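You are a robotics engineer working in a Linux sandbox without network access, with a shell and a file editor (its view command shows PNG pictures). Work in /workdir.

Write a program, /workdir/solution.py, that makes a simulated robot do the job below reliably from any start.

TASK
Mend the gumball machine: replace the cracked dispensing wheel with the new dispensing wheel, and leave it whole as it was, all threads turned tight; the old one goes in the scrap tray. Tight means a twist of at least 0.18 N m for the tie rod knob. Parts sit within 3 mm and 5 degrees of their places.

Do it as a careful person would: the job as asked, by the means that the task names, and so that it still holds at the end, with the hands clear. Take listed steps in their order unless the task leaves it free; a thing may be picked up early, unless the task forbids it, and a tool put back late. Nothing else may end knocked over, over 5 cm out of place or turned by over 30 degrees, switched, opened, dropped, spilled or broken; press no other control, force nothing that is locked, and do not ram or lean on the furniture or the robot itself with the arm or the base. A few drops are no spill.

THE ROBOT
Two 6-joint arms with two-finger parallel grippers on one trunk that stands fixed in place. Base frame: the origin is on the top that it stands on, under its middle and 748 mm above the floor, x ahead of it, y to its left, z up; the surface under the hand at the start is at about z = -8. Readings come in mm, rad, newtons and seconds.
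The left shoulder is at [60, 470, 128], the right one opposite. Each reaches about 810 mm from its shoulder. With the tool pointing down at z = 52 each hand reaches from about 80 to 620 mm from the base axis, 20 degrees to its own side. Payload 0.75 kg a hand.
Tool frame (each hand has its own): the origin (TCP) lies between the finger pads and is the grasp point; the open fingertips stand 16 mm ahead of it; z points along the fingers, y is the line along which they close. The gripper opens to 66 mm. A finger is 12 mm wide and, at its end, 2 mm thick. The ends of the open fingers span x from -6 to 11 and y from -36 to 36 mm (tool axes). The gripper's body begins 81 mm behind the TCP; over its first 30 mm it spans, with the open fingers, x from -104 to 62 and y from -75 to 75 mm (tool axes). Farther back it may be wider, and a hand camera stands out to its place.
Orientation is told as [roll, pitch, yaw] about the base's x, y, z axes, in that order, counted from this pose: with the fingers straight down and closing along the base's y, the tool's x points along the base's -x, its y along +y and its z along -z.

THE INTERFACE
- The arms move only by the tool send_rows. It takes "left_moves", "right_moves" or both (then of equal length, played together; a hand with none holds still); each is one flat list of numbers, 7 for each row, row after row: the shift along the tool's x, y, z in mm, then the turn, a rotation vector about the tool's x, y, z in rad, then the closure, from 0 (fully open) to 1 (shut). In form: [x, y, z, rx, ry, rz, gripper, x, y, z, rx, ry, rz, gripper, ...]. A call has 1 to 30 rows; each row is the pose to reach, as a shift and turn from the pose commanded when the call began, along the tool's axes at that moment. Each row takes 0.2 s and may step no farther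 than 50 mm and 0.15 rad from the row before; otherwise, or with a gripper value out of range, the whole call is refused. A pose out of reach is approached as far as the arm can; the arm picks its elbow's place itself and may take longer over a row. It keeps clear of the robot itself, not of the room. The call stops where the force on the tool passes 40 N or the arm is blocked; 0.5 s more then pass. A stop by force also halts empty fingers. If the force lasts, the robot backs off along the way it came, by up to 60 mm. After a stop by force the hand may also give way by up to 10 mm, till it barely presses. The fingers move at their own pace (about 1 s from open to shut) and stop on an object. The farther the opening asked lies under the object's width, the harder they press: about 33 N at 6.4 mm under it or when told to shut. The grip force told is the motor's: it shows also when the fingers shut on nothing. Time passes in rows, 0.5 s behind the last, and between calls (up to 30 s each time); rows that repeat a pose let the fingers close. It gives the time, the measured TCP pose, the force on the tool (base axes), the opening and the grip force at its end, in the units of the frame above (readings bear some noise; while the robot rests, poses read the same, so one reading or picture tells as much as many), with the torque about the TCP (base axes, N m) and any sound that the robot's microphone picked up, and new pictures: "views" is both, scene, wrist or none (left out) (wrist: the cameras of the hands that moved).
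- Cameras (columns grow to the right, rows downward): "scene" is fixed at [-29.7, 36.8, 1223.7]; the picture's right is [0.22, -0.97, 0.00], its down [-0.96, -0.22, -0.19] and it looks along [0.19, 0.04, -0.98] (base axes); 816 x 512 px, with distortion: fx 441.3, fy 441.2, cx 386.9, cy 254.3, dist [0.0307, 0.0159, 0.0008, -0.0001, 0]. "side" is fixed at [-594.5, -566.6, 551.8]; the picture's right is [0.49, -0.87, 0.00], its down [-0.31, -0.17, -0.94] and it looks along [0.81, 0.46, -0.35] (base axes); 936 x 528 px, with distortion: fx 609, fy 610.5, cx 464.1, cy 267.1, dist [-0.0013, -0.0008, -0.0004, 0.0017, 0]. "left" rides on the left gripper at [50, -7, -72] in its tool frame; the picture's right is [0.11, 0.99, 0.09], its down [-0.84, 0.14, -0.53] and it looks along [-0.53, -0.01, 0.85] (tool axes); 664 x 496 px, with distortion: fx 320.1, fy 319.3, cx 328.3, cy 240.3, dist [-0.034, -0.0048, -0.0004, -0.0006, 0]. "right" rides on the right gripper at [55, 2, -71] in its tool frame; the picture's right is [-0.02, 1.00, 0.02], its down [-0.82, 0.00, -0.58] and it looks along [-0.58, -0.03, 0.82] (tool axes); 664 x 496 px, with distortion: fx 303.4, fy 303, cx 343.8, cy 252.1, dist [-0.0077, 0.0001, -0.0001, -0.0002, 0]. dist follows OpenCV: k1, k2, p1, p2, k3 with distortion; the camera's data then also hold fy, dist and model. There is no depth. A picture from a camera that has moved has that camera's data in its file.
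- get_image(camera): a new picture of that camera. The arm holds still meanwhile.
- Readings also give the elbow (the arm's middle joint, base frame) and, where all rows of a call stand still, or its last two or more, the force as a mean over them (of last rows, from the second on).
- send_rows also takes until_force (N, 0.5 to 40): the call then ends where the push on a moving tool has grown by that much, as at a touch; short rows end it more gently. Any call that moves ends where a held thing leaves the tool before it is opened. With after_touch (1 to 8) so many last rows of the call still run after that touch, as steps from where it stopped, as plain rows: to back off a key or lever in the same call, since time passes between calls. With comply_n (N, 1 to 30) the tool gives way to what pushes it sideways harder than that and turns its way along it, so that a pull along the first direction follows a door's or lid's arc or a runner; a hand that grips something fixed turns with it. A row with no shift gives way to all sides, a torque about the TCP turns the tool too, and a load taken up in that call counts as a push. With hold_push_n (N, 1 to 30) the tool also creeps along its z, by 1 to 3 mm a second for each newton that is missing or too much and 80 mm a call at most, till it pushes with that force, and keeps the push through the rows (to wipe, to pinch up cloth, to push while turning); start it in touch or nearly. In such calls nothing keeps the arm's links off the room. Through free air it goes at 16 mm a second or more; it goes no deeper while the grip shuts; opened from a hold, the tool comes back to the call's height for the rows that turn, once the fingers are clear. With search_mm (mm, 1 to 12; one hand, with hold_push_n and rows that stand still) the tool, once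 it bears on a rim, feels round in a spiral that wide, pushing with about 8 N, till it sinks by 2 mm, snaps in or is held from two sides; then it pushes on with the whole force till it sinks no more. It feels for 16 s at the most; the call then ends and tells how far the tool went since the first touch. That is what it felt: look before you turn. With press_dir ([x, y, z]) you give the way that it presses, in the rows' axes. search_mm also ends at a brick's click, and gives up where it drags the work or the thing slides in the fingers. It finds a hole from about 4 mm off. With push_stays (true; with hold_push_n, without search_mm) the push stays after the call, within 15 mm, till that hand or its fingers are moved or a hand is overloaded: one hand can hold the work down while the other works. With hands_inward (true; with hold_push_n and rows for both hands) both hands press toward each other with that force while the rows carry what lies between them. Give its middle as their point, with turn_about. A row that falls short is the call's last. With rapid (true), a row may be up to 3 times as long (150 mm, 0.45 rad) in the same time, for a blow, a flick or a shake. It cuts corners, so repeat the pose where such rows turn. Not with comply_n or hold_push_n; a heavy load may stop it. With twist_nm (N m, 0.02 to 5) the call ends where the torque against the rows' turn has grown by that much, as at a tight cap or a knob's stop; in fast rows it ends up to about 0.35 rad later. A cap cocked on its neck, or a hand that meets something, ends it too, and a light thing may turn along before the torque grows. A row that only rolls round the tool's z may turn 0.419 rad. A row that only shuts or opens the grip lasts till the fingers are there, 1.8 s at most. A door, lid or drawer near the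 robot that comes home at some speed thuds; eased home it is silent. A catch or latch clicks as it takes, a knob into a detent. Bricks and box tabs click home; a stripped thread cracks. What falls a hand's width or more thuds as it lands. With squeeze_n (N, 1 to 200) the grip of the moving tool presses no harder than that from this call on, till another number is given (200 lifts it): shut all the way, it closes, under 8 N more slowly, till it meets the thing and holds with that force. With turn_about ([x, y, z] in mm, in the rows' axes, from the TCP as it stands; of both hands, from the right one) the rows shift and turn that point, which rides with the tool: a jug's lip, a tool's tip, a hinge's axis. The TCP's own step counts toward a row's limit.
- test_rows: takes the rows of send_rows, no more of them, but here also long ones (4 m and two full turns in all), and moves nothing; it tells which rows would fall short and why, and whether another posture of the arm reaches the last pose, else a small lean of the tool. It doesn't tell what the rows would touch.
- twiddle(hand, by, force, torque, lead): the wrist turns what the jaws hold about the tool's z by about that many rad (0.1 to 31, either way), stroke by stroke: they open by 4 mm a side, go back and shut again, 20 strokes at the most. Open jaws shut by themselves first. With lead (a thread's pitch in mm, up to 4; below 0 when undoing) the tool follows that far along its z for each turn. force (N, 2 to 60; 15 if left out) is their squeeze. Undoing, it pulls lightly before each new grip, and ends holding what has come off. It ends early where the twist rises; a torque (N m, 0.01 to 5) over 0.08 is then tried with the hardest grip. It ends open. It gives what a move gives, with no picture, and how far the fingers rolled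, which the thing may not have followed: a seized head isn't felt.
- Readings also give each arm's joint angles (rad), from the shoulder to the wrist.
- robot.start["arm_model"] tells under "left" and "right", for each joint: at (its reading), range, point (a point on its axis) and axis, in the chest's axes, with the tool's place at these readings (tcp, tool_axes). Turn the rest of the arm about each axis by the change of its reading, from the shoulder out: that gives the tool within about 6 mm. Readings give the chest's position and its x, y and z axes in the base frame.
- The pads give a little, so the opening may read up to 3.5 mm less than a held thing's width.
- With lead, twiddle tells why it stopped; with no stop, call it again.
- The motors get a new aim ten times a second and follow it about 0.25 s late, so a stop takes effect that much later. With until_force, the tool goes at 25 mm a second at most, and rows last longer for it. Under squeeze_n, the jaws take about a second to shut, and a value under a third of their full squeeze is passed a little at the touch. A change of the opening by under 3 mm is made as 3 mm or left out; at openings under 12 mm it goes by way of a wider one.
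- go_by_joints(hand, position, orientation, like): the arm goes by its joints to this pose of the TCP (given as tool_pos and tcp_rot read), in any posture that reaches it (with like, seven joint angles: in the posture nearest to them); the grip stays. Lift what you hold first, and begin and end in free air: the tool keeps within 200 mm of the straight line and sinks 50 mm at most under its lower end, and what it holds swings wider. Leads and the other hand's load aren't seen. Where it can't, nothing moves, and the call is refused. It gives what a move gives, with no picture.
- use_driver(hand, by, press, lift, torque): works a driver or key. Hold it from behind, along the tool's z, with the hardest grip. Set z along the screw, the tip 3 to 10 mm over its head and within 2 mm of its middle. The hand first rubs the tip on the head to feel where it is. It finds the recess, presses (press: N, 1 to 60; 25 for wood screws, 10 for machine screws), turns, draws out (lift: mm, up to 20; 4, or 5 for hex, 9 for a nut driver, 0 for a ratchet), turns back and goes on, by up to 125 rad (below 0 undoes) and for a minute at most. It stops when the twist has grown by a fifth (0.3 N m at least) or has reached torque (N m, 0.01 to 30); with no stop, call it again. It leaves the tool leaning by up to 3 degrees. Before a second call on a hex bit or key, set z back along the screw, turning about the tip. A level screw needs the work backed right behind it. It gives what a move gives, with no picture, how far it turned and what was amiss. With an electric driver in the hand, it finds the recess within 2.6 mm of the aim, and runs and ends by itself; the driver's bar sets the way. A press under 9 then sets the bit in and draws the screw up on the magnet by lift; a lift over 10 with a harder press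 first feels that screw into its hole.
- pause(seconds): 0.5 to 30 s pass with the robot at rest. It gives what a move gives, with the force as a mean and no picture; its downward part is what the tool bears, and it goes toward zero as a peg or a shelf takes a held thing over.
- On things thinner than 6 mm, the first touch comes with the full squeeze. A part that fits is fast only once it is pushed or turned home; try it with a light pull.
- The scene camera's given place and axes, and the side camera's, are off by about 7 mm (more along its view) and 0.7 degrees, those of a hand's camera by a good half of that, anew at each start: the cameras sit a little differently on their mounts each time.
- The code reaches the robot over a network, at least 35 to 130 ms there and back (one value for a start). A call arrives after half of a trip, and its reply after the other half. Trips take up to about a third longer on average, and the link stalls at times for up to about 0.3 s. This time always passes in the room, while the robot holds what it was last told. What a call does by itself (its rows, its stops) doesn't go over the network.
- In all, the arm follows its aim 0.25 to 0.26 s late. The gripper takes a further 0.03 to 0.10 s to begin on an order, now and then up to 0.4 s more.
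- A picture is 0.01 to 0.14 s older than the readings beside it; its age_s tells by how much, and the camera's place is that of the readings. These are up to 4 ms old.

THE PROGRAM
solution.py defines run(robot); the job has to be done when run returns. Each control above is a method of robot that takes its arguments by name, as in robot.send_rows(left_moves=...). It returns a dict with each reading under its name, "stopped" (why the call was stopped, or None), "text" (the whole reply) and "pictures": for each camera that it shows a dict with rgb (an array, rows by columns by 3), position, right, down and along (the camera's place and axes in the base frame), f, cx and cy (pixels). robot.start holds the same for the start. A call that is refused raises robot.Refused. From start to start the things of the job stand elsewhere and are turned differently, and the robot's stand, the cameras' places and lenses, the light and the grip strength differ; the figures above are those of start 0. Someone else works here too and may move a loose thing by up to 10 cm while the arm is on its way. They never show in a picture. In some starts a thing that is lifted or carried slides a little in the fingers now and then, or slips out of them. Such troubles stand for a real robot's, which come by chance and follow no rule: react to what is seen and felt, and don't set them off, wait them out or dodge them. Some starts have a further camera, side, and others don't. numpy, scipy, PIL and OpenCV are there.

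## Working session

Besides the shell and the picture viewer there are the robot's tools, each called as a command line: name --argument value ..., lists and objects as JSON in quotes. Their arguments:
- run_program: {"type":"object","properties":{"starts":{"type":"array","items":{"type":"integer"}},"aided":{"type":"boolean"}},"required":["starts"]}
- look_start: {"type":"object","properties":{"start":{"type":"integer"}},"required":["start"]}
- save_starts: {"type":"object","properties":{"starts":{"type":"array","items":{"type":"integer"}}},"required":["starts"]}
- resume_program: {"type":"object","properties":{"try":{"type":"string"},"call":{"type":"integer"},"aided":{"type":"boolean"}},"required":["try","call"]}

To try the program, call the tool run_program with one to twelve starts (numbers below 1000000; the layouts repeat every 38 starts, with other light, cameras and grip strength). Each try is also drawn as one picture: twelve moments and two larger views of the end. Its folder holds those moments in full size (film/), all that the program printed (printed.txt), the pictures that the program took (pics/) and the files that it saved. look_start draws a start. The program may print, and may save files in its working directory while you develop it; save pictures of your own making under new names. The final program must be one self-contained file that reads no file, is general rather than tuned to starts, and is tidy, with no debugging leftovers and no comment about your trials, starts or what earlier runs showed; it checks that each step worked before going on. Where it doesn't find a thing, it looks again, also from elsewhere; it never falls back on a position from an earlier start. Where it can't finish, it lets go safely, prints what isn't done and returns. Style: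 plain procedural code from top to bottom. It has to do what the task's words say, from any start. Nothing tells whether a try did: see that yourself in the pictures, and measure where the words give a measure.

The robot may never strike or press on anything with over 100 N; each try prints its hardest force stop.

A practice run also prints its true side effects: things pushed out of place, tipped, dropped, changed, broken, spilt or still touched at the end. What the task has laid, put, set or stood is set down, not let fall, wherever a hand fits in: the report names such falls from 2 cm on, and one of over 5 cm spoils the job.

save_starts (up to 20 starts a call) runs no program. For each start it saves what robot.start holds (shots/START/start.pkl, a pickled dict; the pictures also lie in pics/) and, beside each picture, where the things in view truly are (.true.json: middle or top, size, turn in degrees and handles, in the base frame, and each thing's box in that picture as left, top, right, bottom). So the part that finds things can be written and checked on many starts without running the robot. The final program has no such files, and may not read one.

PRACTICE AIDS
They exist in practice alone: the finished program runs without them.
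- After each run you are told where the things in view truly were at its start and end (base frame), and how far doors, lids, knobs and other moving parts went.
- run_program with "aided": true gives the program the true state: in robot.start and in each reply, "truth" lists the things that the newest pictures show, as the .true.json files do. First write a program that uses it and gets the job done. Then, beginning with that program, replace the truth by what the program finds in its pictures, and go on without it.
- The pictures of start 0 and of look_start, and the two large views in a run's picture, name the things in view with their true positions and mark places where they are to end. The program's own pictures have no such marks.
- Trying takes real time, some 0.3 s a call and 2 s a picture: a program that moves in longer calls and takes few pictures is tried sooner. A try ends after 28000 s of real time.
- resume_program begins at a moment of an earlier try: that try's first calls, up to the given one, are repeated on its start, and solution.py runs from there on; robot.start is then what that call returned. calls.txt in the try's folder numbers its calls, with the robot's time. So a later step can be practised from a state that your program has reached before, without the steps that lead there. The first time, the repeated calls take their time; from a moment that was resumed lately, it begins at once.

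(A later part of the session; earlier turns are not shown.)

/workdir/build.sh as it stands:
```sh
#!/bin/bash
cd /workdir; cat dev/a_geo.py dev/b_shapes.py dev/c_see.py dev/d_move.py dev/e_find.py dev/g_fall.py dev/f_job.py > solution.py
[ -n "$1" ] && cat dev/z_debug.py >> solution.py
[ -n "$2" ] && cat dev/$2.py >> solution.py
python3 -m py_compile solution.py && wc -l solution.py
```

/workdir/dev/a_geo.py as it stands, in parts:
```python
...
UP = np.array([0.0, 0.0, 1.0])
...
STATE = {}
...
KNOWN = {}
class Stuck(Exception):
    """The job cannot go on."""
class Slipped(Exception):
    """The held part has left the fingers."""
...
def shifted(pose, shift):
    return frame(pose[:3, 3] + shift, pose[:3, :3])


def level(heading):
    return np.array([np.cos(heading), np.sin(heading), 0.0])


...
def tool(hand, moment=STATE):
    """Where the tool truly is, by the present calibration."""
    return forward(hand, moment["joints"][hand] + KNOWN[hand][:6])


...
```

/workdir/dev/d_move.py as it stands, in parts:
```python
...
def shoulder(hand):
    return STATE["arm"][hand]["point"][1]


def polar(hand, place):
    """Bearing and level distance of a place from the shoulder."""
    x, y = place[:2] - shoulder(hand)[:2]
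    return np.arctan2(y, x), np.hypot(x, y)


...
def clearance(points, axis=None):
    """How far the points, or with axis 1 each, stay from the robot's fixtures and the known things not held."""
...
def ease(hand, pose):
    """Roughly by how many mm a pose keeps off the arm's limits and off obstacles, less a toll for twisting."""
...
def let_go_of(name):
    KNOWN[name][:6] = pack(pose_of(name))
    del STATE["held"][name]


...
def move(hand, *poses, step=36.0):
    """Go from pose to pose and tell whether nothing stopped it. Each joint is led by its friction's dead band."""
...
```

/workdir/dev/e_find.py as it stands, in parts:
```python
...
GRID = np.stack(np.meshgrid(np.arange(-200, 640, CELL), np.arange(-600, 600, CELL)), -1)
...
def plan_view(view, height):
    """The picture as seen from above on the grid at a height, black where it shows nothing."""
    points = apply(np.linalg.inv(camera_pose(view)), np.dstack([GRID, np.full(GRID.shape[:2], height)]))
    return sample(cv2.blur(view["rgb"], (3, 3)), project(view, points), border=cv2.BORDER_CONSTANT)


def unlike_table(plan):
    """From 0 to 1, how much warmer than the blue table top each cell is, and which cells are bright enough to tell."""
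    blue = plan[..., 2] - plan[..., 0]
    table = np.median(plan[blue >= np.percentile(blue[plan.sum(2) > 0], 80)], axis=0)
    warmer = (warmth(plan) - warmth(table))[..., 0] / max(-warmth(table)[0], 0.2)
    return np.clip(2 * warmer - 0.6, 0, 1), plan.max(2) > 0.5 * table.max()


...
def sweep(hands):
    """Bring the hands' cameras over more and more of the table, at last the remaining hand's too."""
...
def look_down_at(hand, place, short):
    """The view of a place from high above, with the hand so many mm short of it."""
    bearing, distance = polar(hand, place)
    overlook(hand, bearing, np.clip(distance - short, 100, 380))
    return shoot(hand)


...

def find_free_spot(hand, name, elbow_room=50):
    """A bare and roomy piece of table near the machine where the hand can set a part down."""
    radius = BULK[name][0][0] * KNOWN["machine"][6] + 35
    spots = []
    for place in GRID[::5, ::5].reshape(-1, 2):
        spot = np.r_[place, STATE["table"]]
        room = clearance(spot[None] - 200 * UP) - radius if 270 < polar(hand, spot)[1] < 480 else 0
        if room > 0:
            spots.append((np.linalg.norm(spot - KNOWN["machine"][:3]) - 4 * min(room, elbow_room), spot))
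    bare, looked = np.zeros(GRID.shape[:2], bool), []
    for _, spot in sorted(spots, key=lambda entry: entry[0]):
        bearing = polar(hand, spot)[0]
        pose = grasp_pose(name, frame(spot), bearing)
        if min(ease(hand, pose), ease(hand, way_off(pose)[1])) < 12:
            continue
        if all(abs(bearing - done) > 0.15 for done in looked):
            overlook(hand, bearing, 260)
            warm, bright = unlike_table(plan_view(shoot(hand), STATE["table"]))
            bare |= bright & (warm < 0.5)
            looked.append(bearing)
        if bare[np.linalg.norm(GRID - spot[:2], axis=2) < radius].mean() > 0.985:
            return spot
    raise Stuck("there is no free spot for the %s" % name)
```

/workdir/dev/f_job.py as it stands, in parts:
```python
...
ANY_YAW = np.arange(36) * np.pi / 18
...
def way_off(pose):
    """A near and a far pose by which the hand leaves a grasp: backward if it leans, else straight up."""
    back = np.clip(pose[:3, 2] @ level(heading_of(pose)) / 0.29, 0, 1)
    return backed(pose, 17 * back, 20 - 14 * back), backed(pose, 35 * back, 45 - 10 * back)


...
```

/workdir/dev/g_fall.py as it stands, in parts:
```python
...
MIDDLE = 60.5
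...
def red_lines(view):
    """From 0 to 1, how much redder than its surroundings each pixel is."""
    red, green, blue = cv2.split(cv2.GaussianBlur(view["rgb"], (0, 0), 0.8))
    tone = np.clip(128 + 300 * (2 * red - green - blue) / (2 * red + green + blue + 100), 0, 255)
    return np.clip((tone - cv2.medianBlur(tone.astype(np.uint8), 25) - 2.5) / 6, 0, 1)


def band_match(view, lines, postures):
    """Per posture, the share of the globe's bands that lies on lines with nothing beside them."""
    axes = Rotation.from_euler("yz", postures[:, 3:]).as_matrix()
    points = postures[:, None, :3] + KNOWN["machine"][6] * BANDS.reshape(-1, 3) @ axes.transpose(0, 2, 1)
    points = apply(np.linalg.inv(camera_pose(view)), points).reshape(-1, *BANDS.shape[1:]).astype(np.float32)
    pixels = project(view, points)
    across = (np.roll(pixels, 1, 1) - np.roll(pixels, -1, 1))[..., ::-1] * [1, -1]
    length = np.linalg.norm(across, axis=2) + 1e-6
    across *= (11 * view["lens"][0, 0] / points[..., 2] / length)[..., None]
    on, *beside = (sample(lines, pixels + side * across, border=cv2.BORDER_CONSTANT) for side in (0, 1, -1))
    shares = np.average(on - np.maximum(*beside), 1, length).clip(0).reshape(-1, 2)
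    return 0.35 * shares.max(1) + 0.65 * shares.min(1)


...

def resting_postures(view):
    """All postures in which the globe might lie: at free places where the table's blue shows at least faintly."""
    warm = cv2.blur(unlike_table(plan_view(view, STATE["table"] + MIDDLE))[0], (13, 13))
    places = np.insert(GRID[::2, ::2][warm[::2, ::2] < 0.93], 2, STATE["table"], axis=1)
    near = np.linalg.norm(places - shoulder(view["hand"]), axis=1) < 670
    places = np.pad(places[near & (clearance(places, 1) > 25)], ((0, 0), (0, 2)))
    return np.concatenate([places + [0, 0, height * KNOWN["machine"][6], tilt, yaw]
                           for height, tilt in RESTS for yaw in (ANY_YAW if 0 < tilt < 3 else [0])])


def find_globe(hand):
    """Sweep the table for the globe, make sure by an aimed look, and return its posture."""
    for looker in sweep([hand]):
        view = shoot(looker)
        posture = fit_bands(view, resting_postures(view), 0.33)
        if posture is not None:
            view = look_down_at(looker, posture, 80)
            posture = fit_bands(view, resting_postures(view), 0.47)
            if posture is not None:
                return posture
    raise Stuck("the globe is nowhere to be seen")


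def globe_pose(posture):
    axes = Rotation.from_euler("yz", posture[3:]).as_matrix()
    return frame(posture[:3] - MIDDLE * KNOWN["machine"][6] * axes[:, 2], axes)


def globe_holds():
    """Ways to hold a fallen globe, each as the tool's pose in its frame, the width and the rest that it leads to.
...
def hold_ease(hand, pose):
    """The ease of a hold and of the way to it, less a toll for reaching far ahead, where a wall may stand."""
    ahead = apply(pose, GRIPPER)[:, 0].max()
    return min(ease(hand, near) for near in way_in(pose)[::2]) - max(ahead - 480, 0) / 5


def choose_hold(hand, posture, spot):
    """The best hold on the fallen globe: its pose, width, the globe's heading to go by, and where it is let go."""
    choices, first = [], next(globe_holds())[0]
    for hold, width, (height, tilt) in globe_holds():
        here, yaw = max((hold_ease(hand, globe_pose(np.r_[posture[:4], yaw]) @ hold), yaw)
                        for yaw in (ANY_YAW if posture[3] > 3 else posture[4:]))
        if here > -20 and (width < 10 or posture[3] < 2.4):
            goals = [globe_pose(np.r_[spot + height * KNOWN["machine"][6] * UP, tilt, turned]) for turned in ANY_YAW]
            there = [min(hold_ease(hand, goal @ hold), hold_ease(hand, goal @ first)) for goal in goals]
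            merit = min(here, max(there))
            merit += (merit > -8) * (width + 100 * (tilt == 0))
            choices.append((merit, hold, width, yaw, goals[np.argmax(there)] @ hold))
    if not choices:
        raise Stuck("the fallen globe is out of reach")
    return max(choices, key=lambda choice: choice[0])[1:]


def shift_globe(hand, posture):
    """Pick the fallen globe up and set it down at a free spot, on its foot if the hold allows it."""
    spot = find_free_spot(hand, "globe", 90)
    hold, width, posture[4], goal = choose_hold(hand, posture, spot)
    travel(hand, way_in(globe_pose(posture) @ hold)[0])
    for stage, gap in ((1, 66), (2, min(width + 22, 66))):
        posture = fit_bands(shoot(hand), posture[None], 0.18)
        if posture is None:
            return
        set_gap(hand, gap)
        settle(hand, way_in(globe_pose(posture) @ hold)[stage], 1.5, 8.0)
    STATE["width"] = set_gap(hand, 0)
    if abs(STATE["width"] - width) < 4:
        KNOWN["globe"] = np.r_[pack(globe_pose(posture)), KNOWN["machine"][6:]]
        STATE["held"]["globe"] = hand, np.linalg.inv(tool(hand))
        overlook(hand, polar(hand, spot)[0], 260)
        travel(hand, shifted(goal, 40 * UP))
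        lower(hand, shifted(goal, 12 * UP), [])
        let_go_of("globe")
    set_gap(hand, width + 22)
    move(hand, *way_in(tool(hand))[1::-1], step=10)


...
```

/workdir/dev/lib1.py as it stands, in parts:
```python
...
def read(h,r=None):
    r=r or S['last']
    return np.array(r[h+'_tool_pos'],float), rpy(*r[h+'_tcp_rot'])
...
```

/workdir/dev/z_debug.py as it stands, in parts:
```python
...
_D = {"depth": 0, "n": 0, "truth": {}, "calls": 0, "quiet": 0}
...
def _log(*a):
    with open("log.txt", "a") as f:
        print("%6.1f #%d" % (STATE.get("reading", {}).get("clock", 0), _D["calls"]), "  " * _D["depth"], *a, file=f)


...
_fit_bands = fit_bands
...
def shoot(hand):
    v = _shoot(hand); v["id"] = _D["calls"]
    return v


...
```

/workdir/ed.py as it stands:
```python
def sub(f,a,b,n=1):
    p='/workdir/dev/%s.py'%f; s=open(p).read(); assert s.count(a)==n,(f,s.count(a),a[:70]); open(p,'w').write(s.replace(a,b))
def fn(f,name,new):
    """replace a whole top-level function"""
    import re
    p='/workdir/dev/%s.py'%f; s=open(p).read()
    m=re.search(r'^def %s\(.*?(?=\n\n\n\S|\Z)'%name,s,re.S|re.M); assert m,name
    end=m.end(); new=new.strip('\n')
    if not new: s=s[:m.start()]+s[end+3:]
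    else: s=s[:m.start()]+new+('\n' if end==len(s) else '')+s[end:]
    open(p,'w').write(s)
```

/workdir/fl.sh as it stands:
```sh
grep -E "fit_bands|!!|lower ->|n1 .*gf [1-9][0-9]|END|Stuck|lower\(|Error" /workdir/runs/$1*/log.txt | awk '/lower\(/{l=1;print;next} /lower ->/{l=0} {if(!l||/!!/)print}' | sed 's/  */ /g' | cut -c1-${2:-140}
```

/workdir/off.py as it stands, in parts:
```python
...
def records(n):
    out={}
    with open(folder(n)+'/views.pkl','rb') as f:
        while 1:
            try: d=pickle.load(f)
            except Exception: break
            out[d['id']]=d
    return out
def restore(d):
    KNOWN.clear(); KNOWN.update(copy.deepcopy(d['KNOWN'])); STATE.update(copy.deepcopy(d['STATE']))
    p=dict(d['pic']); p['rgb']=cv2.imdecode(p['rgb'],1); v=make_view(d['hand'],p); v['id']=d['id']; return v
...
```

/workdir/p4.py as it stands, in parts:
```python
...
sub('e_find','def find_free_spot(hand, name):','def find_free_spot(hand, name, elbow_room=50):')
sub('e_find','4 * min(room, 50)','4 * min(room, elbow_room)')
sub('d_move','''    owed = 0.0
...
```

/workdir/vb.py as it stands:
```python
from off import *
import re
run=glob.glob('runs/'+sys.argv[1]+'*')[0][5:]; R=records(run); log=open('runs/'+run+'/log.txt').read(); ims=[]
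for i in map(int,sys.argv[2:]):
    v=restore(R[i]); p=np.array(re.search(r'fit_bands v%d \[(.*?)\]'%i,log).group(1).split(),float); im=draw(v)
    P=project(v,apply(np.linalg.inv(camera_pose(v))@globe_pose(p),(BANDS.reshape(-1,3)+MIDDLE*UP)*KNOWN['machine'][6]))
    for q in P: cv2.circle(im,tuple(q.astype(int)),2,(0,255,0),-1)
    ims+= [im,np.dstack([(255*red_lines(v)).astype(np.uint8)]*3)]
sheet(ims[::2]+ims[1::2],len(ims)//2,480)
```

resume_program --try "021_start31" --call 226 --aided true

```text
start 31: the program ran to its end; ended at 511 s after 111 calls; force stops 0; side effects: none; picture: runs/029_start31/film.png
truly, at the start (base frame, mm): new dispensing wheel middle [5.0, -159.0, 7.0], turned 57.0 degrees; machine globe middle [194.0, 56.0, 137.0], turned -88.0 degrees; machine lid middle [194.0, 56.0, 193.0], turned -88.0 degrees; tie rod knob middle [194.0, 56.0, 158.0], turned -88.0 degrees; cracked dispensing wheel middle [193.0, 56.0, 86.0], turned -88.0 degrees; gum scrap top [174.0, -127.0, -3.0], turned 175.0 degrees; machine body middle [189.0, 56.0, 48.0], turned -88.0 degrees; scrap tray middle [174.0, -127.0, 10.0], turned 175.0 degrees; machine leaflet middle [560.0, -123.0, 125.0], turned -89.0 degrees
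truly, at the end (base frame, mm): new dispensing wheel middle [5.0, -159.0, 7.0], turned 57.0 degrees; machine globe middle [498.0, 285.0, 41.0], turned 77.0 degrees; machine lid middle [298.0, 223.0, 5.0], turned -40.0 degrees; tie rod knob middle [218.0, 387.0, 68.0], turned 121.0 degrees; cracked dispensing wheel middle [196.0, 60.0, 86.0], turned -84.0 degrees; gum scrap top [174.0, -127.0, -3.0], turned 175.0 degrees; machine leaflet middle [560.0, -123.0, 125.0], turned -89.0 degrees; scrap tray middle [174.0, -127.0, 10.0], turned 175.0 degrees; machine body middle [192.0, 59.0, 48.0], turned -84.0 degrees
CRASH be_up("left")
    ~~~~~~~~~~~~~~^^^^^^^^
  File "solution.py", line 1641, in outer
    r = inner(*a, **k)
  File "solution.py", line 1064, in stand_globe_up
    posture = find_globe(hand)
  File "solution.py", line 1641, in outer
    r = inner(*a, **k)
  File "solution.py", line 986, in find_globe
    raise Stuck("the globe is nowhere to be seen")
<run_path>.Stuck: the globe is nowhere to be seen
```

```bash
cd /workdir && ./fl.sh 029
```

```text
 307.3 #228 fit_bands v228 [56. 98. 39.16 2.01 2.39] 0.42 [81.0, 94.0, 41.0] 118
 311.6 #230 fit_bands v230 [84.5 96. 46.96 2.03 5.06] 0.60 [81.0, 94.0, 41.0] 118
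 324.9 #238 fit_bands v238 [82.5 95.5 45.16 2.07 5.04] 0.47 [81.0, 94.0, 41.0] 118
 327.7 #241 fit_bands v241 [83. 95.5 45.16 2.05 5.01] 0.60 [81.0, 94.0, 41.0] 118
 333.6 #246 . l n1 P[ 32.6 120.5 74.8] h-1.27 l0.34 F[1.4, -3.7, -0.2] T[-0.03, 0.03, -0.05] gap 2.2 gf 33 
 341.0 #248 lower(left P[ 77.6 241. 85.8] h3.14 l0.33 )
 347.5 #255 lower -> -11.18 
 356.9 #259 fit_bands v259 [ 35.5 195. 46.96 2.06 3.18] 0.84 [31.0, 194.0, 40.0] 118
 361.1 #261 fit_bands v261 [ 35. 195. 47.26 2.05 3.17] 0.85 [31.0, 194.0, 40.0] 118
 383.2 #272 fit_bands v272 [ 33.5 192.5 43.36 2.07 3.16] 0.92 [31.0, 194.0, 40.0] 118
 389.3 #278 fit_bands v278 [ 33.5 191.5 40.51 2.07 3.16] 0.77 [31.0, 194.0, 40.0] 118
 394.2 #282 . l n1 P[ -4.4 191.4 26.2] h0.02 l0.47 F[-0.4, -0.6, 1.1] T[-0.09, 0.09, -0.02] gap 52.9 gf 33 
 402.9 #284 lower(left P[460.5 280. 41.5] h0.00 l0.46 )
 409.0 #290 lower -> -13.03 
 419.8 #294 fit_bands v294 [497. 284. 45.46 2.06 3.18] 0.51 [498.0, 285.0, 41.0] 118
 425.2 #296 fit_bands v296 [501. 282.5 46.36 2.02 3.17] 0.46 [498.0, 285.0, 41.0] 118
 431.4 #298 fit_bands v298 [251. 237. 40.96 2. 6.05] 0.32 [498.0, 285.0, 41.0] 118
 436.5 #300 fit_bands v300 [ 60.5 156.5 42.96 1.38 5.81] 0.29 [498.0, 285.0, 41.0] 118
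 443.4 #302 fit_bands v302 [250. 234.5 43.81 2.08 5.96] 0.37 [498.0, 285.0, 41.0] 118
 447.3 #304 fit_bands v304 [187. 184. 43.06 2.1 1.64] 0.29 [498.0, 285.0, 41.0] 118
 451.5 #306 fit_bands v306 [183. 169. 47.76 1.23 4.81] 0.35 [498.0, 285.0, 41.0] 118
 454.6 #308 fit_bands v308 [501. 282.5 43.51 2.07 3.18] 0.39 [498.0, 285.0, 41.0] 118
 458.1 #310 fit_bands v310 [496.5 283. 46.96 2.08 3.14] 0.33 [498.0, 285.0, 41.0] 118
 462.5 #312 fit_bands v312 [501. 281.5 45.16 2.02 3.15] 0.43 [498.0, 285.0, 41.0] 118
 466.0 #314 fit_bands v314 [298. 111. 48.66 1.38 3.28] 0.32 [498.0, 285.0, 41.0] 118
 466.0 #315 fit_bands v315 [ 275. -160. 43.81 1.99 3.11] 0.34 [498.0, 285.0, 41.0] 118
 471.8 #317 fit_bands v317 [ 67.5 -121.5 48.66 1.29 3.06] 0.35 [498.0, 285.0, 41.0] 118
 477.5 #319 fit_bands v319 [88. 4. 50.16 1.38 0.12] 0.43 [498.0, 285.0, 41.0] 118
 481.7 #321 fit_bands v321 [ 280. -116.5 38.41 1.99 2.96] 0.33 [498.0, 285.0, 41.0] 118
 485.6 #323 fit_bands v323 [ 280.5 -158. 50.76 1.35 6.21] 0.32 [498.0, 285.0, 41.0] 118
 492.2 #325 fit_bands v325 [87. 19. 43.56 1.38 0.11] 0.44 [498.0, 285.0, 41.0] 118
 495.2 #327 fit_bands v327 [ 279.5 -117. 37.96 1.99 2.92] 0.32 [498.0, 285.0, 41.0] 118
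 498.1 #329 fit_bands v329 [ 279.5 -120. 42.91 1.99 2.96] 0.38 [498.0, 285.0, 41.0] 118
 501.2 #331 fit_bands v331 [ 68. -108. 43.86 1.28 3.07] 0.33 [498.0, 285.0, 41.0] 118
 504.2 #333 fit_bands v333 [ 512. -261.5 51.96 1.38 4.78] 0.38 [498.0, 285.0, 41.0] 118
 508.0 #335 fit_bands v335 [ 468. -203. 47.56 2.03 5.8 ] 0.22 [498.0, 285.0, 41.0] 118
 511.2 #337 fit_bands v337 [ 580. -475. 40.81 2.04 2.01] 0.22 [498.0, 285.0, 41.0] 118
 raise Stuck("the globe is nowhere to be seen")
<run_path>.Stuck: the globe is nowhere to be seen
 511.2 #337 END
```

```bash
cd /workdir && cat > p5.py <<'E'
from ed import *
fn('g_fall','fit_bands','''
def fit_bands(view, postures):
    """The best match of the globe's bands with thin red lines near the given postures, and its posture."""
    sharp = red_lines(view)
    ways = np.array(list(itertools.product((0, -1, 1), repeat=5))) * [1, 1, 0.3, 0.005, 0.025]
    for step in (4, 4, 3, 2, 1.5, 1, 0.5):
        lines = np.minimum(cv2.GaussianBlur(sharp, (0, 0), 0.7 + 0.4 * step) * 1.2, 1)
        scores = [band_match(view, lines, postures[i:i + 2000]) for i in range(0, len(postures), 2000)]
        best = postures[np.argsort(-np.concatenate(scores))[:int(15 * step)], None]
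        batches = best + step * ways * np.where([0, 0, 0, 1, 1], np.sin(best[..., 3:4]), 1)
        postures = np.array([batch[band_match(view, lines, batch).argmax()] for batch in batches])
    return band_match(view, lines, postures)[0], postures[0]
''')
fn('g_fall','resting_postures','''
def spot_globe(view):
    """Try the globe in every resting posture at all free places where the table's blue shows at least faintly."""
    warm = cv2.blur(unlike_table(plan_view(view, STATE["table"] + MIDDLE))[0], (13, 13))
    places = np.insert(GRID[::2, ::2][warm[::2, ::2] < 0.93], 2, STATE["table"], axis=1)
    near = np.linalg.norm(places - shoulder(view["hand"]), axis=1) < 670
    places = np.pad(places[near & (clearance(places, 1) > 25)], ((0, 0), (0, 2)))
    postures = [places + [0, 0, height * KNOWN["machine"][6], tilt, yaw]
                for height, tilt in RESTS for yaw in (ANY_YAW if 0 < tilt < 3 else [0])]
    return fit_bands(view, np.concatenate(postures)) if len(places) else (0.0, None)
''')
fn('g_fall','find_globe','''
def find_globe(hand):
    """Sweep the table for the globe and return its posture. A poorer match will do as more of the table is seen."""
    best = 0.0, None
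    for count, looker in enumerate(sweep([hand])):
        score, posture = spot_globe(shoot(looker))
        if score > 0.33:
            best = max(best, spot_globe(look_down_at(looker, posture, 80)), key=lambda found: found[0])
        if best[0] > 0.53 - 0.01 * count:
            return best[1]
    raise Stuck("the globe is nowhere to be seen")
''')
sub('g_fall','''        posture = fit_bands(shoot(hand), posture[None], 0.18)
        if posture is None:
            return
''','''        score, posture = fit_bands(shoot(hand), posture[None])
        if score < 0.2:
            return
''')
sub('g_fall','''def choose_hold(''','''def resting_poses(spot, height, tilt):
    return [globe_pose(np.r_[spot + height * KNOWN["machine"][6] * UP, tilt, yaw]) for yaw in ANY_YAW]


def is_roomy(hand, spot):
    """Whether the hand could take the lying globe by its neck at a spot, and stand it up there."""
    first = next(globe_holds())[0]
    return all(any(hold_ease(hand, pose @ first) > 15 for pose in resting_poses(spot, *resting))
               for resting in RESTS[::2])


def choose_hold(''')
sub('g_fall','''[globe_pose(np.r_[spot + height * KNOWN["machine"][6] * UP, tilt, turned]) for turned in ANY_YAW]''','resting_poses(spot, height, tilt)')
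sub('g_fall','find_free_spot(hand, "globe", 90)','find_free_spot(hand, "globe", is_roomy)')
sub('e_find','elbow_room=50','suits=None')
sub('e_find','min(room, elbow_room)','min(room, 50)')
sub('e_find','ease(hand, way_off(pose)[1])) < 12:','ease(hand, way_off(pose)[1])) < 12 or (suits and not suits(hand, spot)):')
fn('z_debug','fit_bands','''
def fit_bands(view, postures):
    score, p = _fit_bands(view, postures); t = _D["truth"].get("machine globe", {})
    _log("fit_bands v%s" % view["id"], p, "%.2f" % score, t.get("centre"), t.get("tilt"))
    return score, p
''')
E
python3 p5.py; cat > v0.py <<'E'
from off import *
V=pickle.load(open('topple2.pkl','rb'))[9:]
for n in ('026_start28','028_start33','029_start31'):
    last=[]
    for d in records(n).values():
        p=np.r_[d['STATE']['reading'][d['hand']+'_tool_pos'],d['truth'].get('machine globe',{'centre':[0,0,0]})['centre']]
        if p[2]>315 and all(np.linalg.norm(p-q)>70 for q in last): V.append((n,d)); last.append(p)
pickle.dump(V,open('topple3.pkl','wb')); print(len(V))
E
python3 v0.py; cat > v.py <<'E'
from off import *
import off
s=open('dev/g_fall.py').read().replace("on - np.maximum(*beside)",sys.argv[1])
exec(s,vars(off)); fb=off.fit_bands; T=[];F=[]
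for run,d in pickle.load(open('topple3.pkl','rb')):
    v=restore(d); KNOWN.pop('globe',0); t=d['truth'].get('machine globe'); off.fit_bands=lambda v,P:P; P=off.spot_globe(v)
    dist=np.linalg.norm(P[:,:3]-t['centre'],axis=1) if t else np.full(len(P),999)
    F.append(fb(v,P[dist>70])[0])
    if (dist<15).any(): T.append(fb(v,P[dist<15])[0])
print(sys.argv[1],'\nT',*(np.sort(T)*100).astype(int),'\nF',*(np.sort(F)[-25:]*100).astype(int))
E
python3 v.py "on - np.maximum(*beside)" > m1.txt & python3 v.py "on - 0.65*np.add(*beside)" > m2.txt; wait; cat m1.txt m2.txt
```

```text
78
on - np.maximum(*beside) 
T 13 18 19 23 23 26 29 31 35 44 44 45 45 50 51 51 52 53 54 55 57 58 59 59 62 63 64 66 67 67 68 68 69 71 72 73 73 78 79 79 82 82 83 83 84 86 87 88 
F 33 33 33 33 33 33 33 34 34 34 34 34 34 34 34 34 34 36 37 37 37 37 38 39 41
on - 0.65*np.add(*beside) 
T 17 19 21 27 31 39 40 40 41 47 55 56 56 57 57 59 59 59 61 62 64 64 64 66 67 68 69 71 71 72 72 72 72 75 76 77 79 80 82 83 84 84 85 85 86 87 89 89 
F 35 35 35 36 36 36 37 37 37 37 38 39 39 39 39 39 40 40 40 40 41 44 45 47 59
```

```bash
cd /workdir && python3 - <<'E'
from ed import *
sub('g_fall','score > 0.33','score > 0.35')
sub('g_fall','0.53 - 0.01 * count','0.5 - 0.007 * count')
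E
cat > dev/drop.py <<'E'

_lift = lift
_DROP = {"globe": 1}


def lift(hand, name):
    _lift(hand, name)
    if _DROP.pop(name, 0):
        rng = np.random.default_rng(int(abs(KNOWN["machine"][0]) * 100))
        bearing = polar(hand, KNOWN["machine"])[0]
        for _ in range(50):
            pose = shifted(tool(hand), -rng.uniform(70, 130) * level(bearing + rng.uniform(-1.5, 1.5)) + 20 * UP)
            if ease(hand, pose) > 10:
                break
        move(hand, pose)
        let_go_of(name)
        raise Slipped(name)
E
./build.sh debug drop
```

```text
1743 solution.py
```

run_program --starts '[46,58,41,39,48,51,52,56,61,64,69,73]' --aided true

```text
start 46: the program ran to its end; ended at 367 s after 233 calls; force stops 0; side effects: none; picture: runs/030_start46/film.png
truly, at the start (base frame, mm): new dispensing wheel middle [40.0, -273.0, 4.0], turned -39.0 degrees; machine globe middle [195.0, -23.0, 140.0], turned -96.0 degrees; machine lid middle [195.0, -23.0, 198.0], turned -96.0 degrees; tie rod knob middle [195.0, -23.0, 162.0], turned -96.0 degrees; cracked dispensing wheel middle [195.0, -23.0, 87.0], turned -96.0 degrees; gum scrap top [236.0, -294.0, -6.0], turned -81.0 degrees; scrap tray middle [236.0, -294.0, 9.0], turned -81.0 degrees; machine leaflet middle [421.0, -151.0, 124.0], turned -86.0 degrees
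truly, at the end (base frame, mm): new dispensing wheel middle [40.0, -273.0, 4.0], turned -39.0 degrees; machine globe middle [265.0, 80.0, 40.0], turned -46.0 degrees; machine lid middle [310.0, 136.0, 3.0], turned -68.0 degrees; tie rod knob middle [179.0, 294.0, 68.0], turned 118.0 degrees; cracked dispensing wheel middle [194.0, -23.0, 87.0], turned -96.0 degrees; gum scrap top [236.0, -294.0, -6.0], turned -81.0 degrees; scrap tray middle [236.0, -294.0, 9.0], turned -81.0 degrees; machine body middle [189.0, -23.0, 48.0], turned -96.0 degrees; machine leaflet middle [421.0, -151.0, 124.0], turned -86.0 degrees
The globe slipped out of the fingers.
Stopped: the globe is nowhere to be seen. Not done: opening the machine, scrapping the cracked wheel, fitting the new wheel, putting the globe back, putting the lid back, screwing the tie rod tight.

start 58: the program ran to its end; ended at 378 s after 248 calls; force stops 0; side effects: gum globe on the floor; picture: runs/030_start58/film.png
truly, at the start (base frame, mm): new dispensing wheel middle [142.0, -109.0, 11.0], turned -126.0 degrees; machine globe middle [180.0, 14.0, 152.0], turned -89.0 degrees; machine lid middle [180.0, 14.0, 214.0], turned -89.0 degrees; tie rod knob middle [180.0, 14.0, 176.0], turned -89.0 degrees; cracked dispensing wheel middle [179.0, 14.0, 97.0], turned -89.0 degrees; gum scrap top [181.0, -263.0, -1.0], turned -105.0 degrees; machine leaflet middle [410.0, -277.0, 123.0], turned -82.0 degrees; scrap tray middle [181.0, -263.0, 13.0], turned -105.0 degrees; machine body middle [175.0, 14.0, 56.0], turned -89.0 degrees
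truly, at the end (base frame, mm): new dispensing wheel middle [142.0, -109.0, 11.0], turned -126.0 degrees; machine globe middle [-1930.0, -425.0, -692.0], turned -31.0 degrees; machine lid middle [329.0, 153.0, 9.0], turned -62.0 degrees; tie rod knob middle [222.0, 321.0, 77.0], turned 135.0 degrees; cracked dispensing wheel middle [180.0, 14.0, 97.0], turned -89.0 degrees; gum scrap top [181.0, -263.0, -1.0], turned -105.0 degrees; scrap tray middle [181.0, -263.0, 13.0], turned -105.0 degrees; machine leaflet middle [410.0, -277.0, 123.0], turned -82.0 degrees; machine body middle [176.0, 14.0, 56.0], turned -89.0 degrees
The globe slipped out of the fingers.
Stopped: the globe is nowhere to be seen. Not done: opening the machine, scrapping the cracked wheel, fitting the new wheel, putting the globe back, putting the lid back, screwing the tie rod tight.

start 41: the program ran to its end; ended at 802 s after 547 calls; force stops 0; side effects: none; picture: runs/030_start41/film.png
truly, at the start (base frame, mm): new dispensing wheel middle [268.0, 180.0, 10.0], turned -69.0 degrees; machine globe middle [149.0, 10.0, 147.0], turned 88.0 degrees; machine lid middle [149.0, 10.0, 206.0], turned 88.0 degrees; tie rod knob middle [149.0, 10.0, 169.0], turned 88.0 degrees; cracked dispensing wheel middle [149.0, 10.0, 93.0], turned 88.0 degrees; gum scrap top [105.0, 270.0, -1.0], turned 105.0 degrees; scrap tray middle [105.0, 270.0, 13.0], turned 105.0 degrees; machine body middle [154.0, 10.0, 54.0], turned 88.0 degrees
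truly, at the end (base frame, mm): new dispensing wheel middle [148.0, 11.0, 93.0], turned -154.0 degrees; machine globe middle [149.0, 10.0, 147.0], turned 51.0 degrees; machine lid middle [148.0, 11.0, 206.0], turned 83.0 degrees; tie rod knob middle [148.0, 10.0, 169.0], turned 174.0 degrees; cracked dispensing wheel middle [106.0, 271.0, 14.0], turned 91.0 degrees; gum scrap top [105.0, 270.0, -1.0], turned 105.0 degrees; scrap tray middle [105.0, 270.0, 13.0], turned 105.0 degrees; machine leaflet middle [-190.0, 119.0, 135.0], turned 89.0 degrees; machine body middle [153.0, 10.0, 54.0], turned 86.0 degrees
The globe slipped out of the fingers.
The machine is mended.

start 39: the program ran to its end; ended at 614 s after 440 calls; force stops 0; side effects: none; picture: runs/030_start39/film.png
truly, at the start (base frame, mm): new dispensing wheel middle [-6.0, -199.0, 11.0], turned 128.0 degrees; machine globe middle [186.0, 39.0, 143.0], turned -98.0 degrees; machine lid middle [186.0, 39.0, 200.0], turned -98.0 degrees; tie rod knob middle [186.0, 39.0, 164.0], turned -98.0 degrees; cracked dispensing wheel middle [186.0, 39.0, 92.0], turned -98.0 degrees; gum scrap top [231.0, -211.0, 2.0], turned -100.0 degrees; machine leaflet middle [474.0, -153.0, 139.0], turned -77.0 degrees; scrap tray middle [231.0, -211.0, 16.0], turned -100.0 degrees; machine body middle [181.0, 39.0, 53.0], turned -98.0 degrees
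truly, at the end (base frame, mm): new dispensing wheel middle [188.0, 40.0, 92.0], turned 144.0 degrees; machine globe middle [188.0, 41.0, 143.0], turned -97.0 degrees; machine lid middle [188.0, 40.0, 200.0], turned -96.0 degrees; tie rod knob middle [188.0, 40.0, 164.0], turned -15.0 degrees; cracked dispensing wheel middle [233.0, -209.0, 16.0], turned -120.0 degrees; gum scrap top [231.0, -211.0, 2.0], turned -100.0 degrees; scrap tray middle [231.0, -211.0, 16.0], turned -100.0 degrees; machine body middle [184.0, 41.0, 53.0], turned -96.0 degrees
The globe slipped out of the fingers.
The machine is mended.

start 48: the program ran to its end; ended at 381 s after 253 calls; force stops 0; side effects: gum globe on the floor; picture: runs/030_start48/film.png
truly, at the start (base frame, mm): new dispensing wheel middle [8.0, -307.0, 5.0], turned 22.0 degrees; machine globe middle [168.0, -45.0, 136.0], turned -106.0 degrees; machine lid middle [168.0, -45.0, 192.0], turned -106.0 degrees; tie rod knob middle [168.0, -45.0, 157.0], turned -106.0 degrees; cracked dispensing wheel middle [167.0, -45.0, 85.0], turned -106.0 degrees; gum scrap top [195.0, -310.0, -5.0], turned -90.0 degrees; machine leaflet middle [414.0, -254.0, 120.0], turned -107.0 degrees; scrap tray middle [195.0, -310.0, 7.0], turned -90.0 degrees; machine body middle [163.0, -44.0, 46.0], turned -106.0 degrees
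truly, at the end (base frame, mm): new dispensing wheel middle [8.0, -307.0, 5.0], turned 22.0 degrees; machine globe middle [-673.0, 626.0, -701.0], turned -148.0 degrees; machine lid middle [225.0, 139.0, 3.0], turned -69.0 degrees; tie rod knob middle [176.0, 293.0, 66.0], turned 116.0 degrees; cracked dispensing wheel middle [169.0, -44.0, 85.0], turned -104.0 degrees; gum scrap top [195.0, -310.0, -5.0], turned -90.0 degrees; scrap tray middle [195.0, -310.0, 7.0], turned -90.0 degrees; machine leaflet middle [414.0, -254.0, 120.0], turned -107.0 degrees; machine body middle [165.0, -43.0, 46.0], turned -104.0 degrees
The globe slipped out of the fingers.
Stopped: the globe is nowhere to be seen. Not done: opening the machine, scrapping the cracked wheel, fitting the new wheel, putting the globe back, putting the lid back, screwing the tie rod tight.

start 51: the program ran to its end; ended at 711 s after 450 calls; force stops 0; side effects: none; picture: runs/030_start51/film.png
truly, at the start (base frame, mm): new dispensing wheel middle [178.0, -137.0, 5.0], turned 77.0 degrees; machine globe middle [185.0, 35.0, 140.0], turned -91.0 degrees; machine lid middle [185.0, 35.0, 199.0], turned -91.0 degrees; tie rod knob middle [185.0, 35.0, 162.0], turned -91.0 degrees; cracked dispensing wheel middle [184.0, 35.0, 87.0], turned -91.0 degrees; gum scrap top [30.0, -230.0, -6.0], turned 110.0 degrees; machine leaflet middle [506.0, -234.0, 128.0], turned -84.0 degrees; machine body middle [180.0, 36.0, 48.0], turned -91.0 degrees; scrap tray middle [30.0, -230.0, 8.0], turned 110.0 degrees
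truly, at the end (base frame, mm): new dispensing wheel middle [185.0, 33.0, 87.0], turned 28.0 degrees; machine globe middle [186.0, 34.0, 140.0], turned -170.0 degrees; machine lid middle [186.0, 33.0, 199.0], turned -94.0 degrees; tie rod knob middle [201.0, -368.0, -1.0], turned 116.0 degrees; cracked dispensing wheel middle [29.0, -229.0, 9.0], turned -69.0 degrees; gum scrap top [30.0, -230.0, -6.0], turned 110.0 degrees; scrap tray middle [30.0, -230.0, 8.0], turned 110.0 degrees; machine body middle [180.0, 35.0, 48.0], turned -92.0 degrees
The globe slipped out of the fingers.
Stopped: the left arm finds no free way. Not done: screwing the tie rod tight.

start 52: the program ran to its end; ended at 353 s after 234 calls; force stops 0; side effects: none; picture: runs/030_start52/film.png
truly, at the start (base frame, mm): new dispensing wheel middle [33.0, -113.0, 9.0], turned 80.0 degrees; machine globe middle [185.0, 52.0, 148.0], turned -102.0 degrees; machine lid middle [185.0, 52.0, 208.0], turned -102.0 degrees; tie rod knob middle [185.0, 52.0, 170.0], turned -102.0 degrees; cracked dispensing wheel middle [185.0, 52.0, 94.0], turned -102.0 degrees; gum scrap top [188.0, -181.0, -2.0], turned -95.0 degrees; machine leaflet middle [457.0, -103.0, 120.0], turned -87.0 degrees; scrap tray middle [188.0, -181.0, 11.0], turned -95.0 degrees; machine body middle [180.0, 53.0, 53.0], turned -102.0 degrees
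truly, at the end (base frame, mm): new dispensing wheel middle [33.0, -113.0, 9.0], turned 80.0 degrees; machine globe middle [670.0, 229.0, 46.0], turned -156.0 degrees; machine lid middle [286.0, 220.0, 7.0], turned -62.0 degrees; tie rod knob middle [242.0, 392.0, 74.0], turned 144.0 degrees; cracked dispensing wheel middle [185.0, 51.0, 94.0], turned -102.0 degrees; gum scrap top [188.0, -181.0, -2.0], turned -95.0 degrees; scrap tray middle [188.0, -181.0, 11.0], turned -95.0 degrees; machine body middle [180.0, 52.0, 53.0], turned -102.0 degrees
The globe slipped out of the fingers.
Stopped: the globe is nowhere to be seen. Not done: opening the machine, scrapping the cracked wheel, fitting the new wheel, putting the globe back, putting the lid back, screwing the tie rod tight.

start 56: the program ran to its end; ended at 732 s after 529 calls; force stops 0; side effects: none; picture: runs/030_start56/film.png
truly, at the start (base frame, mm): new dispensing wheel middle [52.0, -177.0, 14.0], turned 152.0 degrees; machine globe middle [199.0, -15.0, 162.0], turned -99.0 degrees; machine lid middle [199.0, -15.0, 225.0], turned -99.0 degrees; tie rod knob middle [199.0, -15.0, 186.0], turned -99.0 degrees; cracked dispensing wheel middle [199.0, -15.0, 104.0], turned -99.0 degrees; gum scrap top [203.0, -188.0, 3.0], turned -88.0 degrees; machine leaflet middle [501.0, -277.0, 138.0], turned -87.0 degrees; scrap tray middle [203.0, -188.0, 17.0], turned -88.0 degrees; machine body middle [194.0, -14.0, 61.0], turned -99.0 degrees
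truly, at the end (base frame, mm): new dispensing wheel middle [200.0, -12.0, 104.0], turned 141.0 degrees; machine globe middle [201.0, -10.0, 162.0], turned -45.0 degrees; machine lid middle [201.0, -10.0, 225.0], turned -98.0 degrees; tie rod knob middle [201.0, -12.0, 186.0], turned 164.0 degrees; cracked dispensing wheel middle [203.0, -185.0, 18.0], turned -108.0 degrees; gum scrap top [203.0, -188.0, 3.0], turned -88.0 degrees; scrap tray middle [203.0, -188.0, 17.0], turned -88.0 degrees; machine body middle [195.0, -11.0, 61.0], turned -99.0 degrees
The globe slipped out of the fingers.
The machine is mended.

start 61: the program ran to its end; ended at 628 s after 463 calls; force stops 0; side effects: none; picture: runs/030_start61/film.png
truly, at the start (base frame, mm): new dispensing wheel middle [40.0, -127.0, 11.0], turned -88.0 degrees; machine globe middle [207.0, 70.0, 141.0], turned -102.0 degrees; machine lid middle [207.0, 70.0, 198.0], turned -102.0 degrees; tie rod knob middle [207.0, 70.0, 163.0], turned -102.0 degrees; cracked dispensing wheel middle [206.0, 70.0, 90.0], turned -102.0 degrees; gum scrap top [219.0, -195.0, 1.0], turned -100.0 degrees; machine body middle [202.0, 71.0, 52.0], turned -102.0 degrees; machine leaflet middle [427.0, -163.0, 126.0], turned -84.0 degrees; scrap tray middle [219.0, -195.0, 16.0], turned -100.0 degrees
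truly, at the end (base frame, mm): new dispensing wheel middle [207.0, 69.0, 90.0], turned -102.0 degrees; machine globe middle [208.0, 69.0, 141.0], turned -125.0 degrees; machine lid middle [208.0, 70.0, 198.0], turned -108.0 degrees; tie rod knob middle [207.0, 70.0, 163.0], turned 66.0 degrees; cracked dispensing wheel middle [220.0, -192.0, 15.0], turned -118.0 degrees; gum scrap top [219.0, -195.0, 1.0], turned -100.0 degrees; scrap tray middle [219.0, -195.0, 16.0], turned -100.0 degrees; machine body middle [202.0, 71.0, 52.0], turned -102.0 degrees; machine leaflet middle [427.0, -163.0, 126.0], turned -84.0 degrees
The globe slipped out of the fingers.
The machine is mended.

start 64: the program ran to its end; ended at 642 s after 482 calls; force stops 0; side effects: none; picture: runs/030_start64/film.png
truly, at the start (base frame, mm): new dispensing wheel middle [27.0, -274.0, 8.0], turned -14.0 degrees; machine globe middle [167.0, -33.0, 143.0], turned -95.0 degrees; machine lid middle [167.0, -33.0, 202.0], turned -95.0 degrees; tie rod knob middle [167.0, -33.0, 165.0], turned -95.0 degrees; cracked dispensing wheel middle [167.0, -33.0, 90.0], turned -95.0 degrees; gum scrap top [212.0, -304.0, -3.0], turned -94.0 degrees; machine leaflet middle [452.0, -319.0, 126.0], turned -88.0 degrees; scrap tray middle [212.0, -304.0, 11.0], turned -94.0 degrees
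truly, at the end (base frame, mm): new dispensing wheel middle [168.0, -37.0, 90.0], turned 20.0 degrees; machine globe middle [168.0, -37.0, 143.0], turned -101.0 degrees; machine lid middle [168.0, -37.0, 202.0], turned -99.0 degrees; tie rod knob middle [169.0, -37.0, 165.0], turned -7.0 degrees; cracked dispensing wheel middle [214.0, -303.0, 12.0], turned -120.0 degrees; gum scrap top [212.0, -304.0, -3.0], turned -94.0 degrees; scrap tray middle [212.0, -304.0, 11.0], turned -94.0 degrees; machine body middle [164.0, -36.0, 51.0], turned -99.0 degrees; machine leaflet middle [452.0, -319.0, 126.0], turned -88.0 degrees
The globe slipped out of the fingers.
The machine is mended.

start 69: the program ran to its end; ended at 655 s after 490 calls; force stops 0; side effects: none; picture: runs/030_start69/film.png
truly, at the start (base frame, mm): new dispensing wheel middle [5.0, -159.0, 7.0], turned 57.0 degrees; machine globe middle [194.0, 56.0, 137.0], turned -88.0 degrees; machine lid middle [194.0, 56.0, 193.0], turned -88.0 degrees; tie rod knob middle [194.0, 56.0, 158.0], turned -88.0 degrees; cracked dispensing wheel middle [193.0, 56.0, 86.0], turned -88.0 degrees; gum scrap top [174.0, -127.0, -3.0], turned 175.0 degrees; machine body middle [189.0, 56.0, 48.0], turned -88.0 degrees; scrap tray middle [174.0, -127.0, 10.0], turned 175.0 degrees; machine leaflet middle [560.0, -123.0, 125.0], turned -89.0 degrees
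truly, at the end (base frame, mm): new dispensing wheel middle [193.0, 55.0, 86.0], turned 33.0 degrees; machine globe middle [193.0, 54.0, 137.0], turned -82.0 degrees; machine lid middle [193.0, 55.0, 193.0], turned -90.0 degrees; tie rod knob middle [193.0, 55.0, 158.0], turned 142.0 degrees; cracked dispensing wheel middle [174.0, -124.0, 11.0], turned -89.0 degrees; gum scrap top [174.0, -127.0, -3.0], turned 175.0 degrees; scrap tray middle [174.0, -127.0, 10.0], turned 175.0 degrees; machine body middle [189.0, 55.0, 48.0], turned -87.0 degrees
The globe slipped out of the fingers.
The lid slipped out of the fingers.
The machine is mended.

start 73: the program ran to its end; ended at 1011 s after 640 calls; force stops 0; side effects: none; picture: runs/030_start73/film.png
truly, at the start (base frame, mm): new dispensing wheel middle [91.0, -96.0, 11.0], turned 119.0 degrees; machine globe middle [187.0, 29.0, 142.0], turned -101.0 degrees; machine lid middle [187.0, 29.0, 199.0], turned -101.0 degrees; tie rod knob middle [187.0, 29.0, 164.0], turned -101.0 degrees; cracked dispensing wheel middle [187.0, 29.0, 91.0], turned -101.0 degrees; gum scrap top [219.0, -225.0, 1.0], turned -99.0 degrees; machine leaflet middle [488.0, -111.0, 140.0], turned -81.0 degrees; scrap tray middle [219.0, -225.0, 14.0], turned -99.0 degrees; machine body middle [182.0, 30.0, 53.0], turned -101.0 degrees
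truly, at the end (base frame, mm): new dispensing wheel middle [187.0, 29.0, 91.0], turned 136.0 degrees; machine globe middle [185.0, 28.0, 142.0], turned 50.0 degrees; machine lid middle [186.0, 28.0, 199.0], turned -105.0 degrees; tie rod knob middle [186.0, 29.0, 164.0], turned 100.0 degrees; cracked dispensing wheel middle [220.0, -226.0, 15.0], turned -120.0 degrees; gum scrap top [219.0, -225.0, 1.0], turned -99.0 degrees; scrap tray middle [219.0, -225.0, 14.0], turned -99.0 degrees; machine body middle [182.0, 30.0, 53.0], turned -103.0 degrees
The globe slipped out of the fingers.
The machine is mended.
```

```bash
cd /workdir; ./fl.sh 030_start46 100 | head -14; tail -32 runs/030_start51/log.txt | sed 's/  */ /g' | cut -c1-330
```

```text
 89.5 #63 . r n1 P[188.9 -21.1 229.2] h-0.91 l0.00 F[-1.3, -3.9, -1.0] T[0.17, -0.16, -0.03] gap 26.
 97.8 #68 . r n1 P[189.6 -21.8 231.3] h-0.90 l0.00 F[1.0, 2.7, 1.2] T[0.06, -0.03, 0.0] gap 26.2 gf 
 108.6 #76 . r n1 P[189.3 -21.7 229.9] h-0.92 l0.01 F[1.6, 1.9, -0.5] T[0.13, -0.14, 0.01] gap 26.2 
 119.3 #84 . r n1 P[189. -21.1 232.6] h-0.92 l0.00 F[-3.2, -7.5, 0.6] T[0.06, -0.11, 0.01] gap 26.2 
 130.1 #92 . r n1 P[188.8 -21. 230.3] h-0.91 l0.00 F[0.3, 2.7, -0.5] T[0.0, -0.05, 0.0] gap 26.2 gf 
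 138.3 #97 . r n1 P[189.4 -22. 230.9] h-0.90 l0.00 F[1.3, 2.6, 2.2] T[-0.02, -0.04, 0.0] gap 26.2 gf
 146.9 #102 . r n1 P[189.8 -22.3 231.7] h-0.91 l0.00 F[0.1, -2.0, 0.1] T[-0.05, 0.09, 0.0] gap 26.2 
 155.3 #107 . r n1 P[189.3 -21.8 232.7] h-0.90 l0.00 F[0.7, 1.4, -0.2] T[0.01, -0.06, 0.09] gap 26.5
 163.6 #112 . r n1 P[189.2 -21.9 235.1] h-0.90 l0.00 F[0.7, 1.4, 0.5] T[-0.06, -0.04, 0.04] gap 26.2
 171.9 #117 . r n1 P[189.5 -22.5 236.1] h-0.90 l0.00 F[0.7, 1.3, -0.5] T[0.04, -0.07, -0.02] gap 26.
 182.9 #125 . r n1 P[189. -22. 236.1] h-0.92 l0.01 F[1.1, 2.8, -0.3] T[0.1, -0.03, 0.05] gap 26.2 gf
 212.8 #144 . l n1 P[192.2 -12.4 224.6] h-1.92 l1.20 F[-1.6, 5.2, 0.6] T[0.04, 0.02, -0.09] gap 26.2
 226.2 #151 . l n1 P[177.2 300.2 171.4] h-2.53 l1.17 F[0.0, -0.8, -3.4] T[-0.04, -0.13, 0.03] gap 26
 227.0 #152 . l n1 P[177.3 300.2 169.7] h-2.53 l1.17 F[1.6, -0.2, 1.3] T[0.05, 0.07, -0.01] gap 26.2
 682.4 #433 locate(lid v432 20 0.45) -> sight(1.00 n30) [184.0 32.3 185.1 | 0.0 0.0 -1.8 | 0.885 1.00 1.00] ERR [-1. -2.7 -1.5] yaw -89.0 tilt 0
 682.4 #433 settle(left P[187.1 41.2 348.1] h-1.95 l1.23 0.80 5.00 [-119.91 2.04 52.59])
 684.4 #434 . l n4 P[192.6 39.8 343.7] h-1.94 l1.22 F[5.0, -3.1, 2.2] T[0.08, -0.13, -0.03] gap 26.2 gf 33 
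 685.5 #435 . l n2 P[186.8 40.7 346.1] h-1.95 l1.23 F[3.9, -2.0, 2.7] T[0.0, -0.19, 0.01] gap 26.2 gf 33 
 685.5 #435 lower_rod(left P[187.1 41.2 230. ] h-1.95 l1.23 )
 685.5 #435 lower(left P[187.1 41.2 265. ] h-1.95 l1.23 )
 686.5 #436 . l n2 P[186.8 41.6 345.9] h-1.95 l1.24 F[1.5, -0.8, 5.1] T[0.03, -0.29, 0.1] gap 26.2 gf 33 
 687.6 #437 . l n2 P[188.7 41.3 343.7] h-1.94 l1.24 F[5.7, -2.1, 7.0] T[-0.15, -0.41, 0.0] gap 26.2 gf 34 
 688.7 #438 . l n2 P[188.7 41. 342.6] h-1.94 l1.24 F[3.8, -2.0, 8.7] T[-0.19, -0.52, 0.11] gap 26.2 gf 33 
 689.7 #439 . l n2 P[188.7 41.1 340.7] h-1.94 l1.23 F[6.1, -3.3, 10.4] T[-0.27, -0.67, -0.05] gap 26.6 gf 33 
 690.8 #440 . l n2 P[187.7 41.6 338.9] h-1.95 l1.23 F[6.0, -4.0, 11.7] T[-0.42, -0.65, 0.11] gap 26.9 gf 33 
 691.8 #441 . l n2 P[185.1 41.7 328.8] h-1.96 l1.22 F[4.7, -3.0, 9.5] T[-0.16, -0.51, -0.06] gap 27.3 gf 33 
 694.2 #442 . l n8 P[171.5 39.6 318.7] h-1.98 l1.27 F[-0.1, -3.5, 21.8] T[-0.17, -0.35, -0.1] gap 28.7 gf 33 
 694.2 #442 lower -> 53.77 
 694.2 #442 lower_rod -> 111.08 
 696.0 #443 . l n6 P[187.9 39.5 321.8] h-1.97 l1.18 F[-3.7, 1.2, 3.1] T[-0.07, -0.09, 0.02] gap 28.7 gf 33 
 696.0 #443 gauge_rod(left)
 696.0 #443 travel(left P[222. 334.3 186. ] h-2.27 l1.23)
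 696.0 #443 put(left rod 8)
 696.0 #443 gauge_rod(left)
 696.0 #443 travel(left P[222. 334.3 186. ] h-2.27 l1.23)
 696.0 #443 lower(left P[187.9 39.5 121.4] h-1.97 l1.18 )
 697.3 #444 . l n2 P[188.9 38.3 321.6] h-1.97 l1.18 F[-3.4, 0.5, 10.2] T[-0.05, -0.13, -0.01] gap 28.7 gf 33 
 698.4 #445 . l n2 P[189.3 39. 321.5] h-1.96 l1.18 F[0.3, -2.6, 10.1] T[-0.04, -0.05, -0.04] gap 28.7 gf 34 
 699.4 #446 . l n2 P[188.7 40.6 320.9] h-1.96 l1.19 F[0.4, -2.0, 11.9] T[-0.07, -0.2, -0.08] gap 28.7 gf 33 
 700.3 #447 . l n1 P[189.2 41.5 321.3] h-1.96 l1.16 F[-2.3, 1.4, 1.6] T[-0.12, -0.13, -0.02] gap 28.7 gf 33 
 700.3 #447 lower -> 199.46 
 701.5 #448 . l n1 P[191. 41.7 318. ] h-1.96 l1.15 F[-2.4, 0.9, -1.2] T[-0.11, 0.01, 0.0] gap 48.6 gf 0 !! ['heard: thud']
 701.5 #448 travel(left P[108. 301.7 330. ] h-1.29 l0.12)
 708.2 #449 . l n30 P[129.8 235. 349. ] h-0.61 l0.38 F[0.7, -0.6, -1.6] T[-0.12, 0.04, 0.03] gap 65.8 gf 0 
 711.2 #450 . l n11 P[108.2 301.4 330.1] h-1.30 l0.12 F[1.0, -1.9, 2.2] T[0.06, 0.02, 0.07] gap 65.8 gf 0 
 711.2 #450 END cpu 66
```

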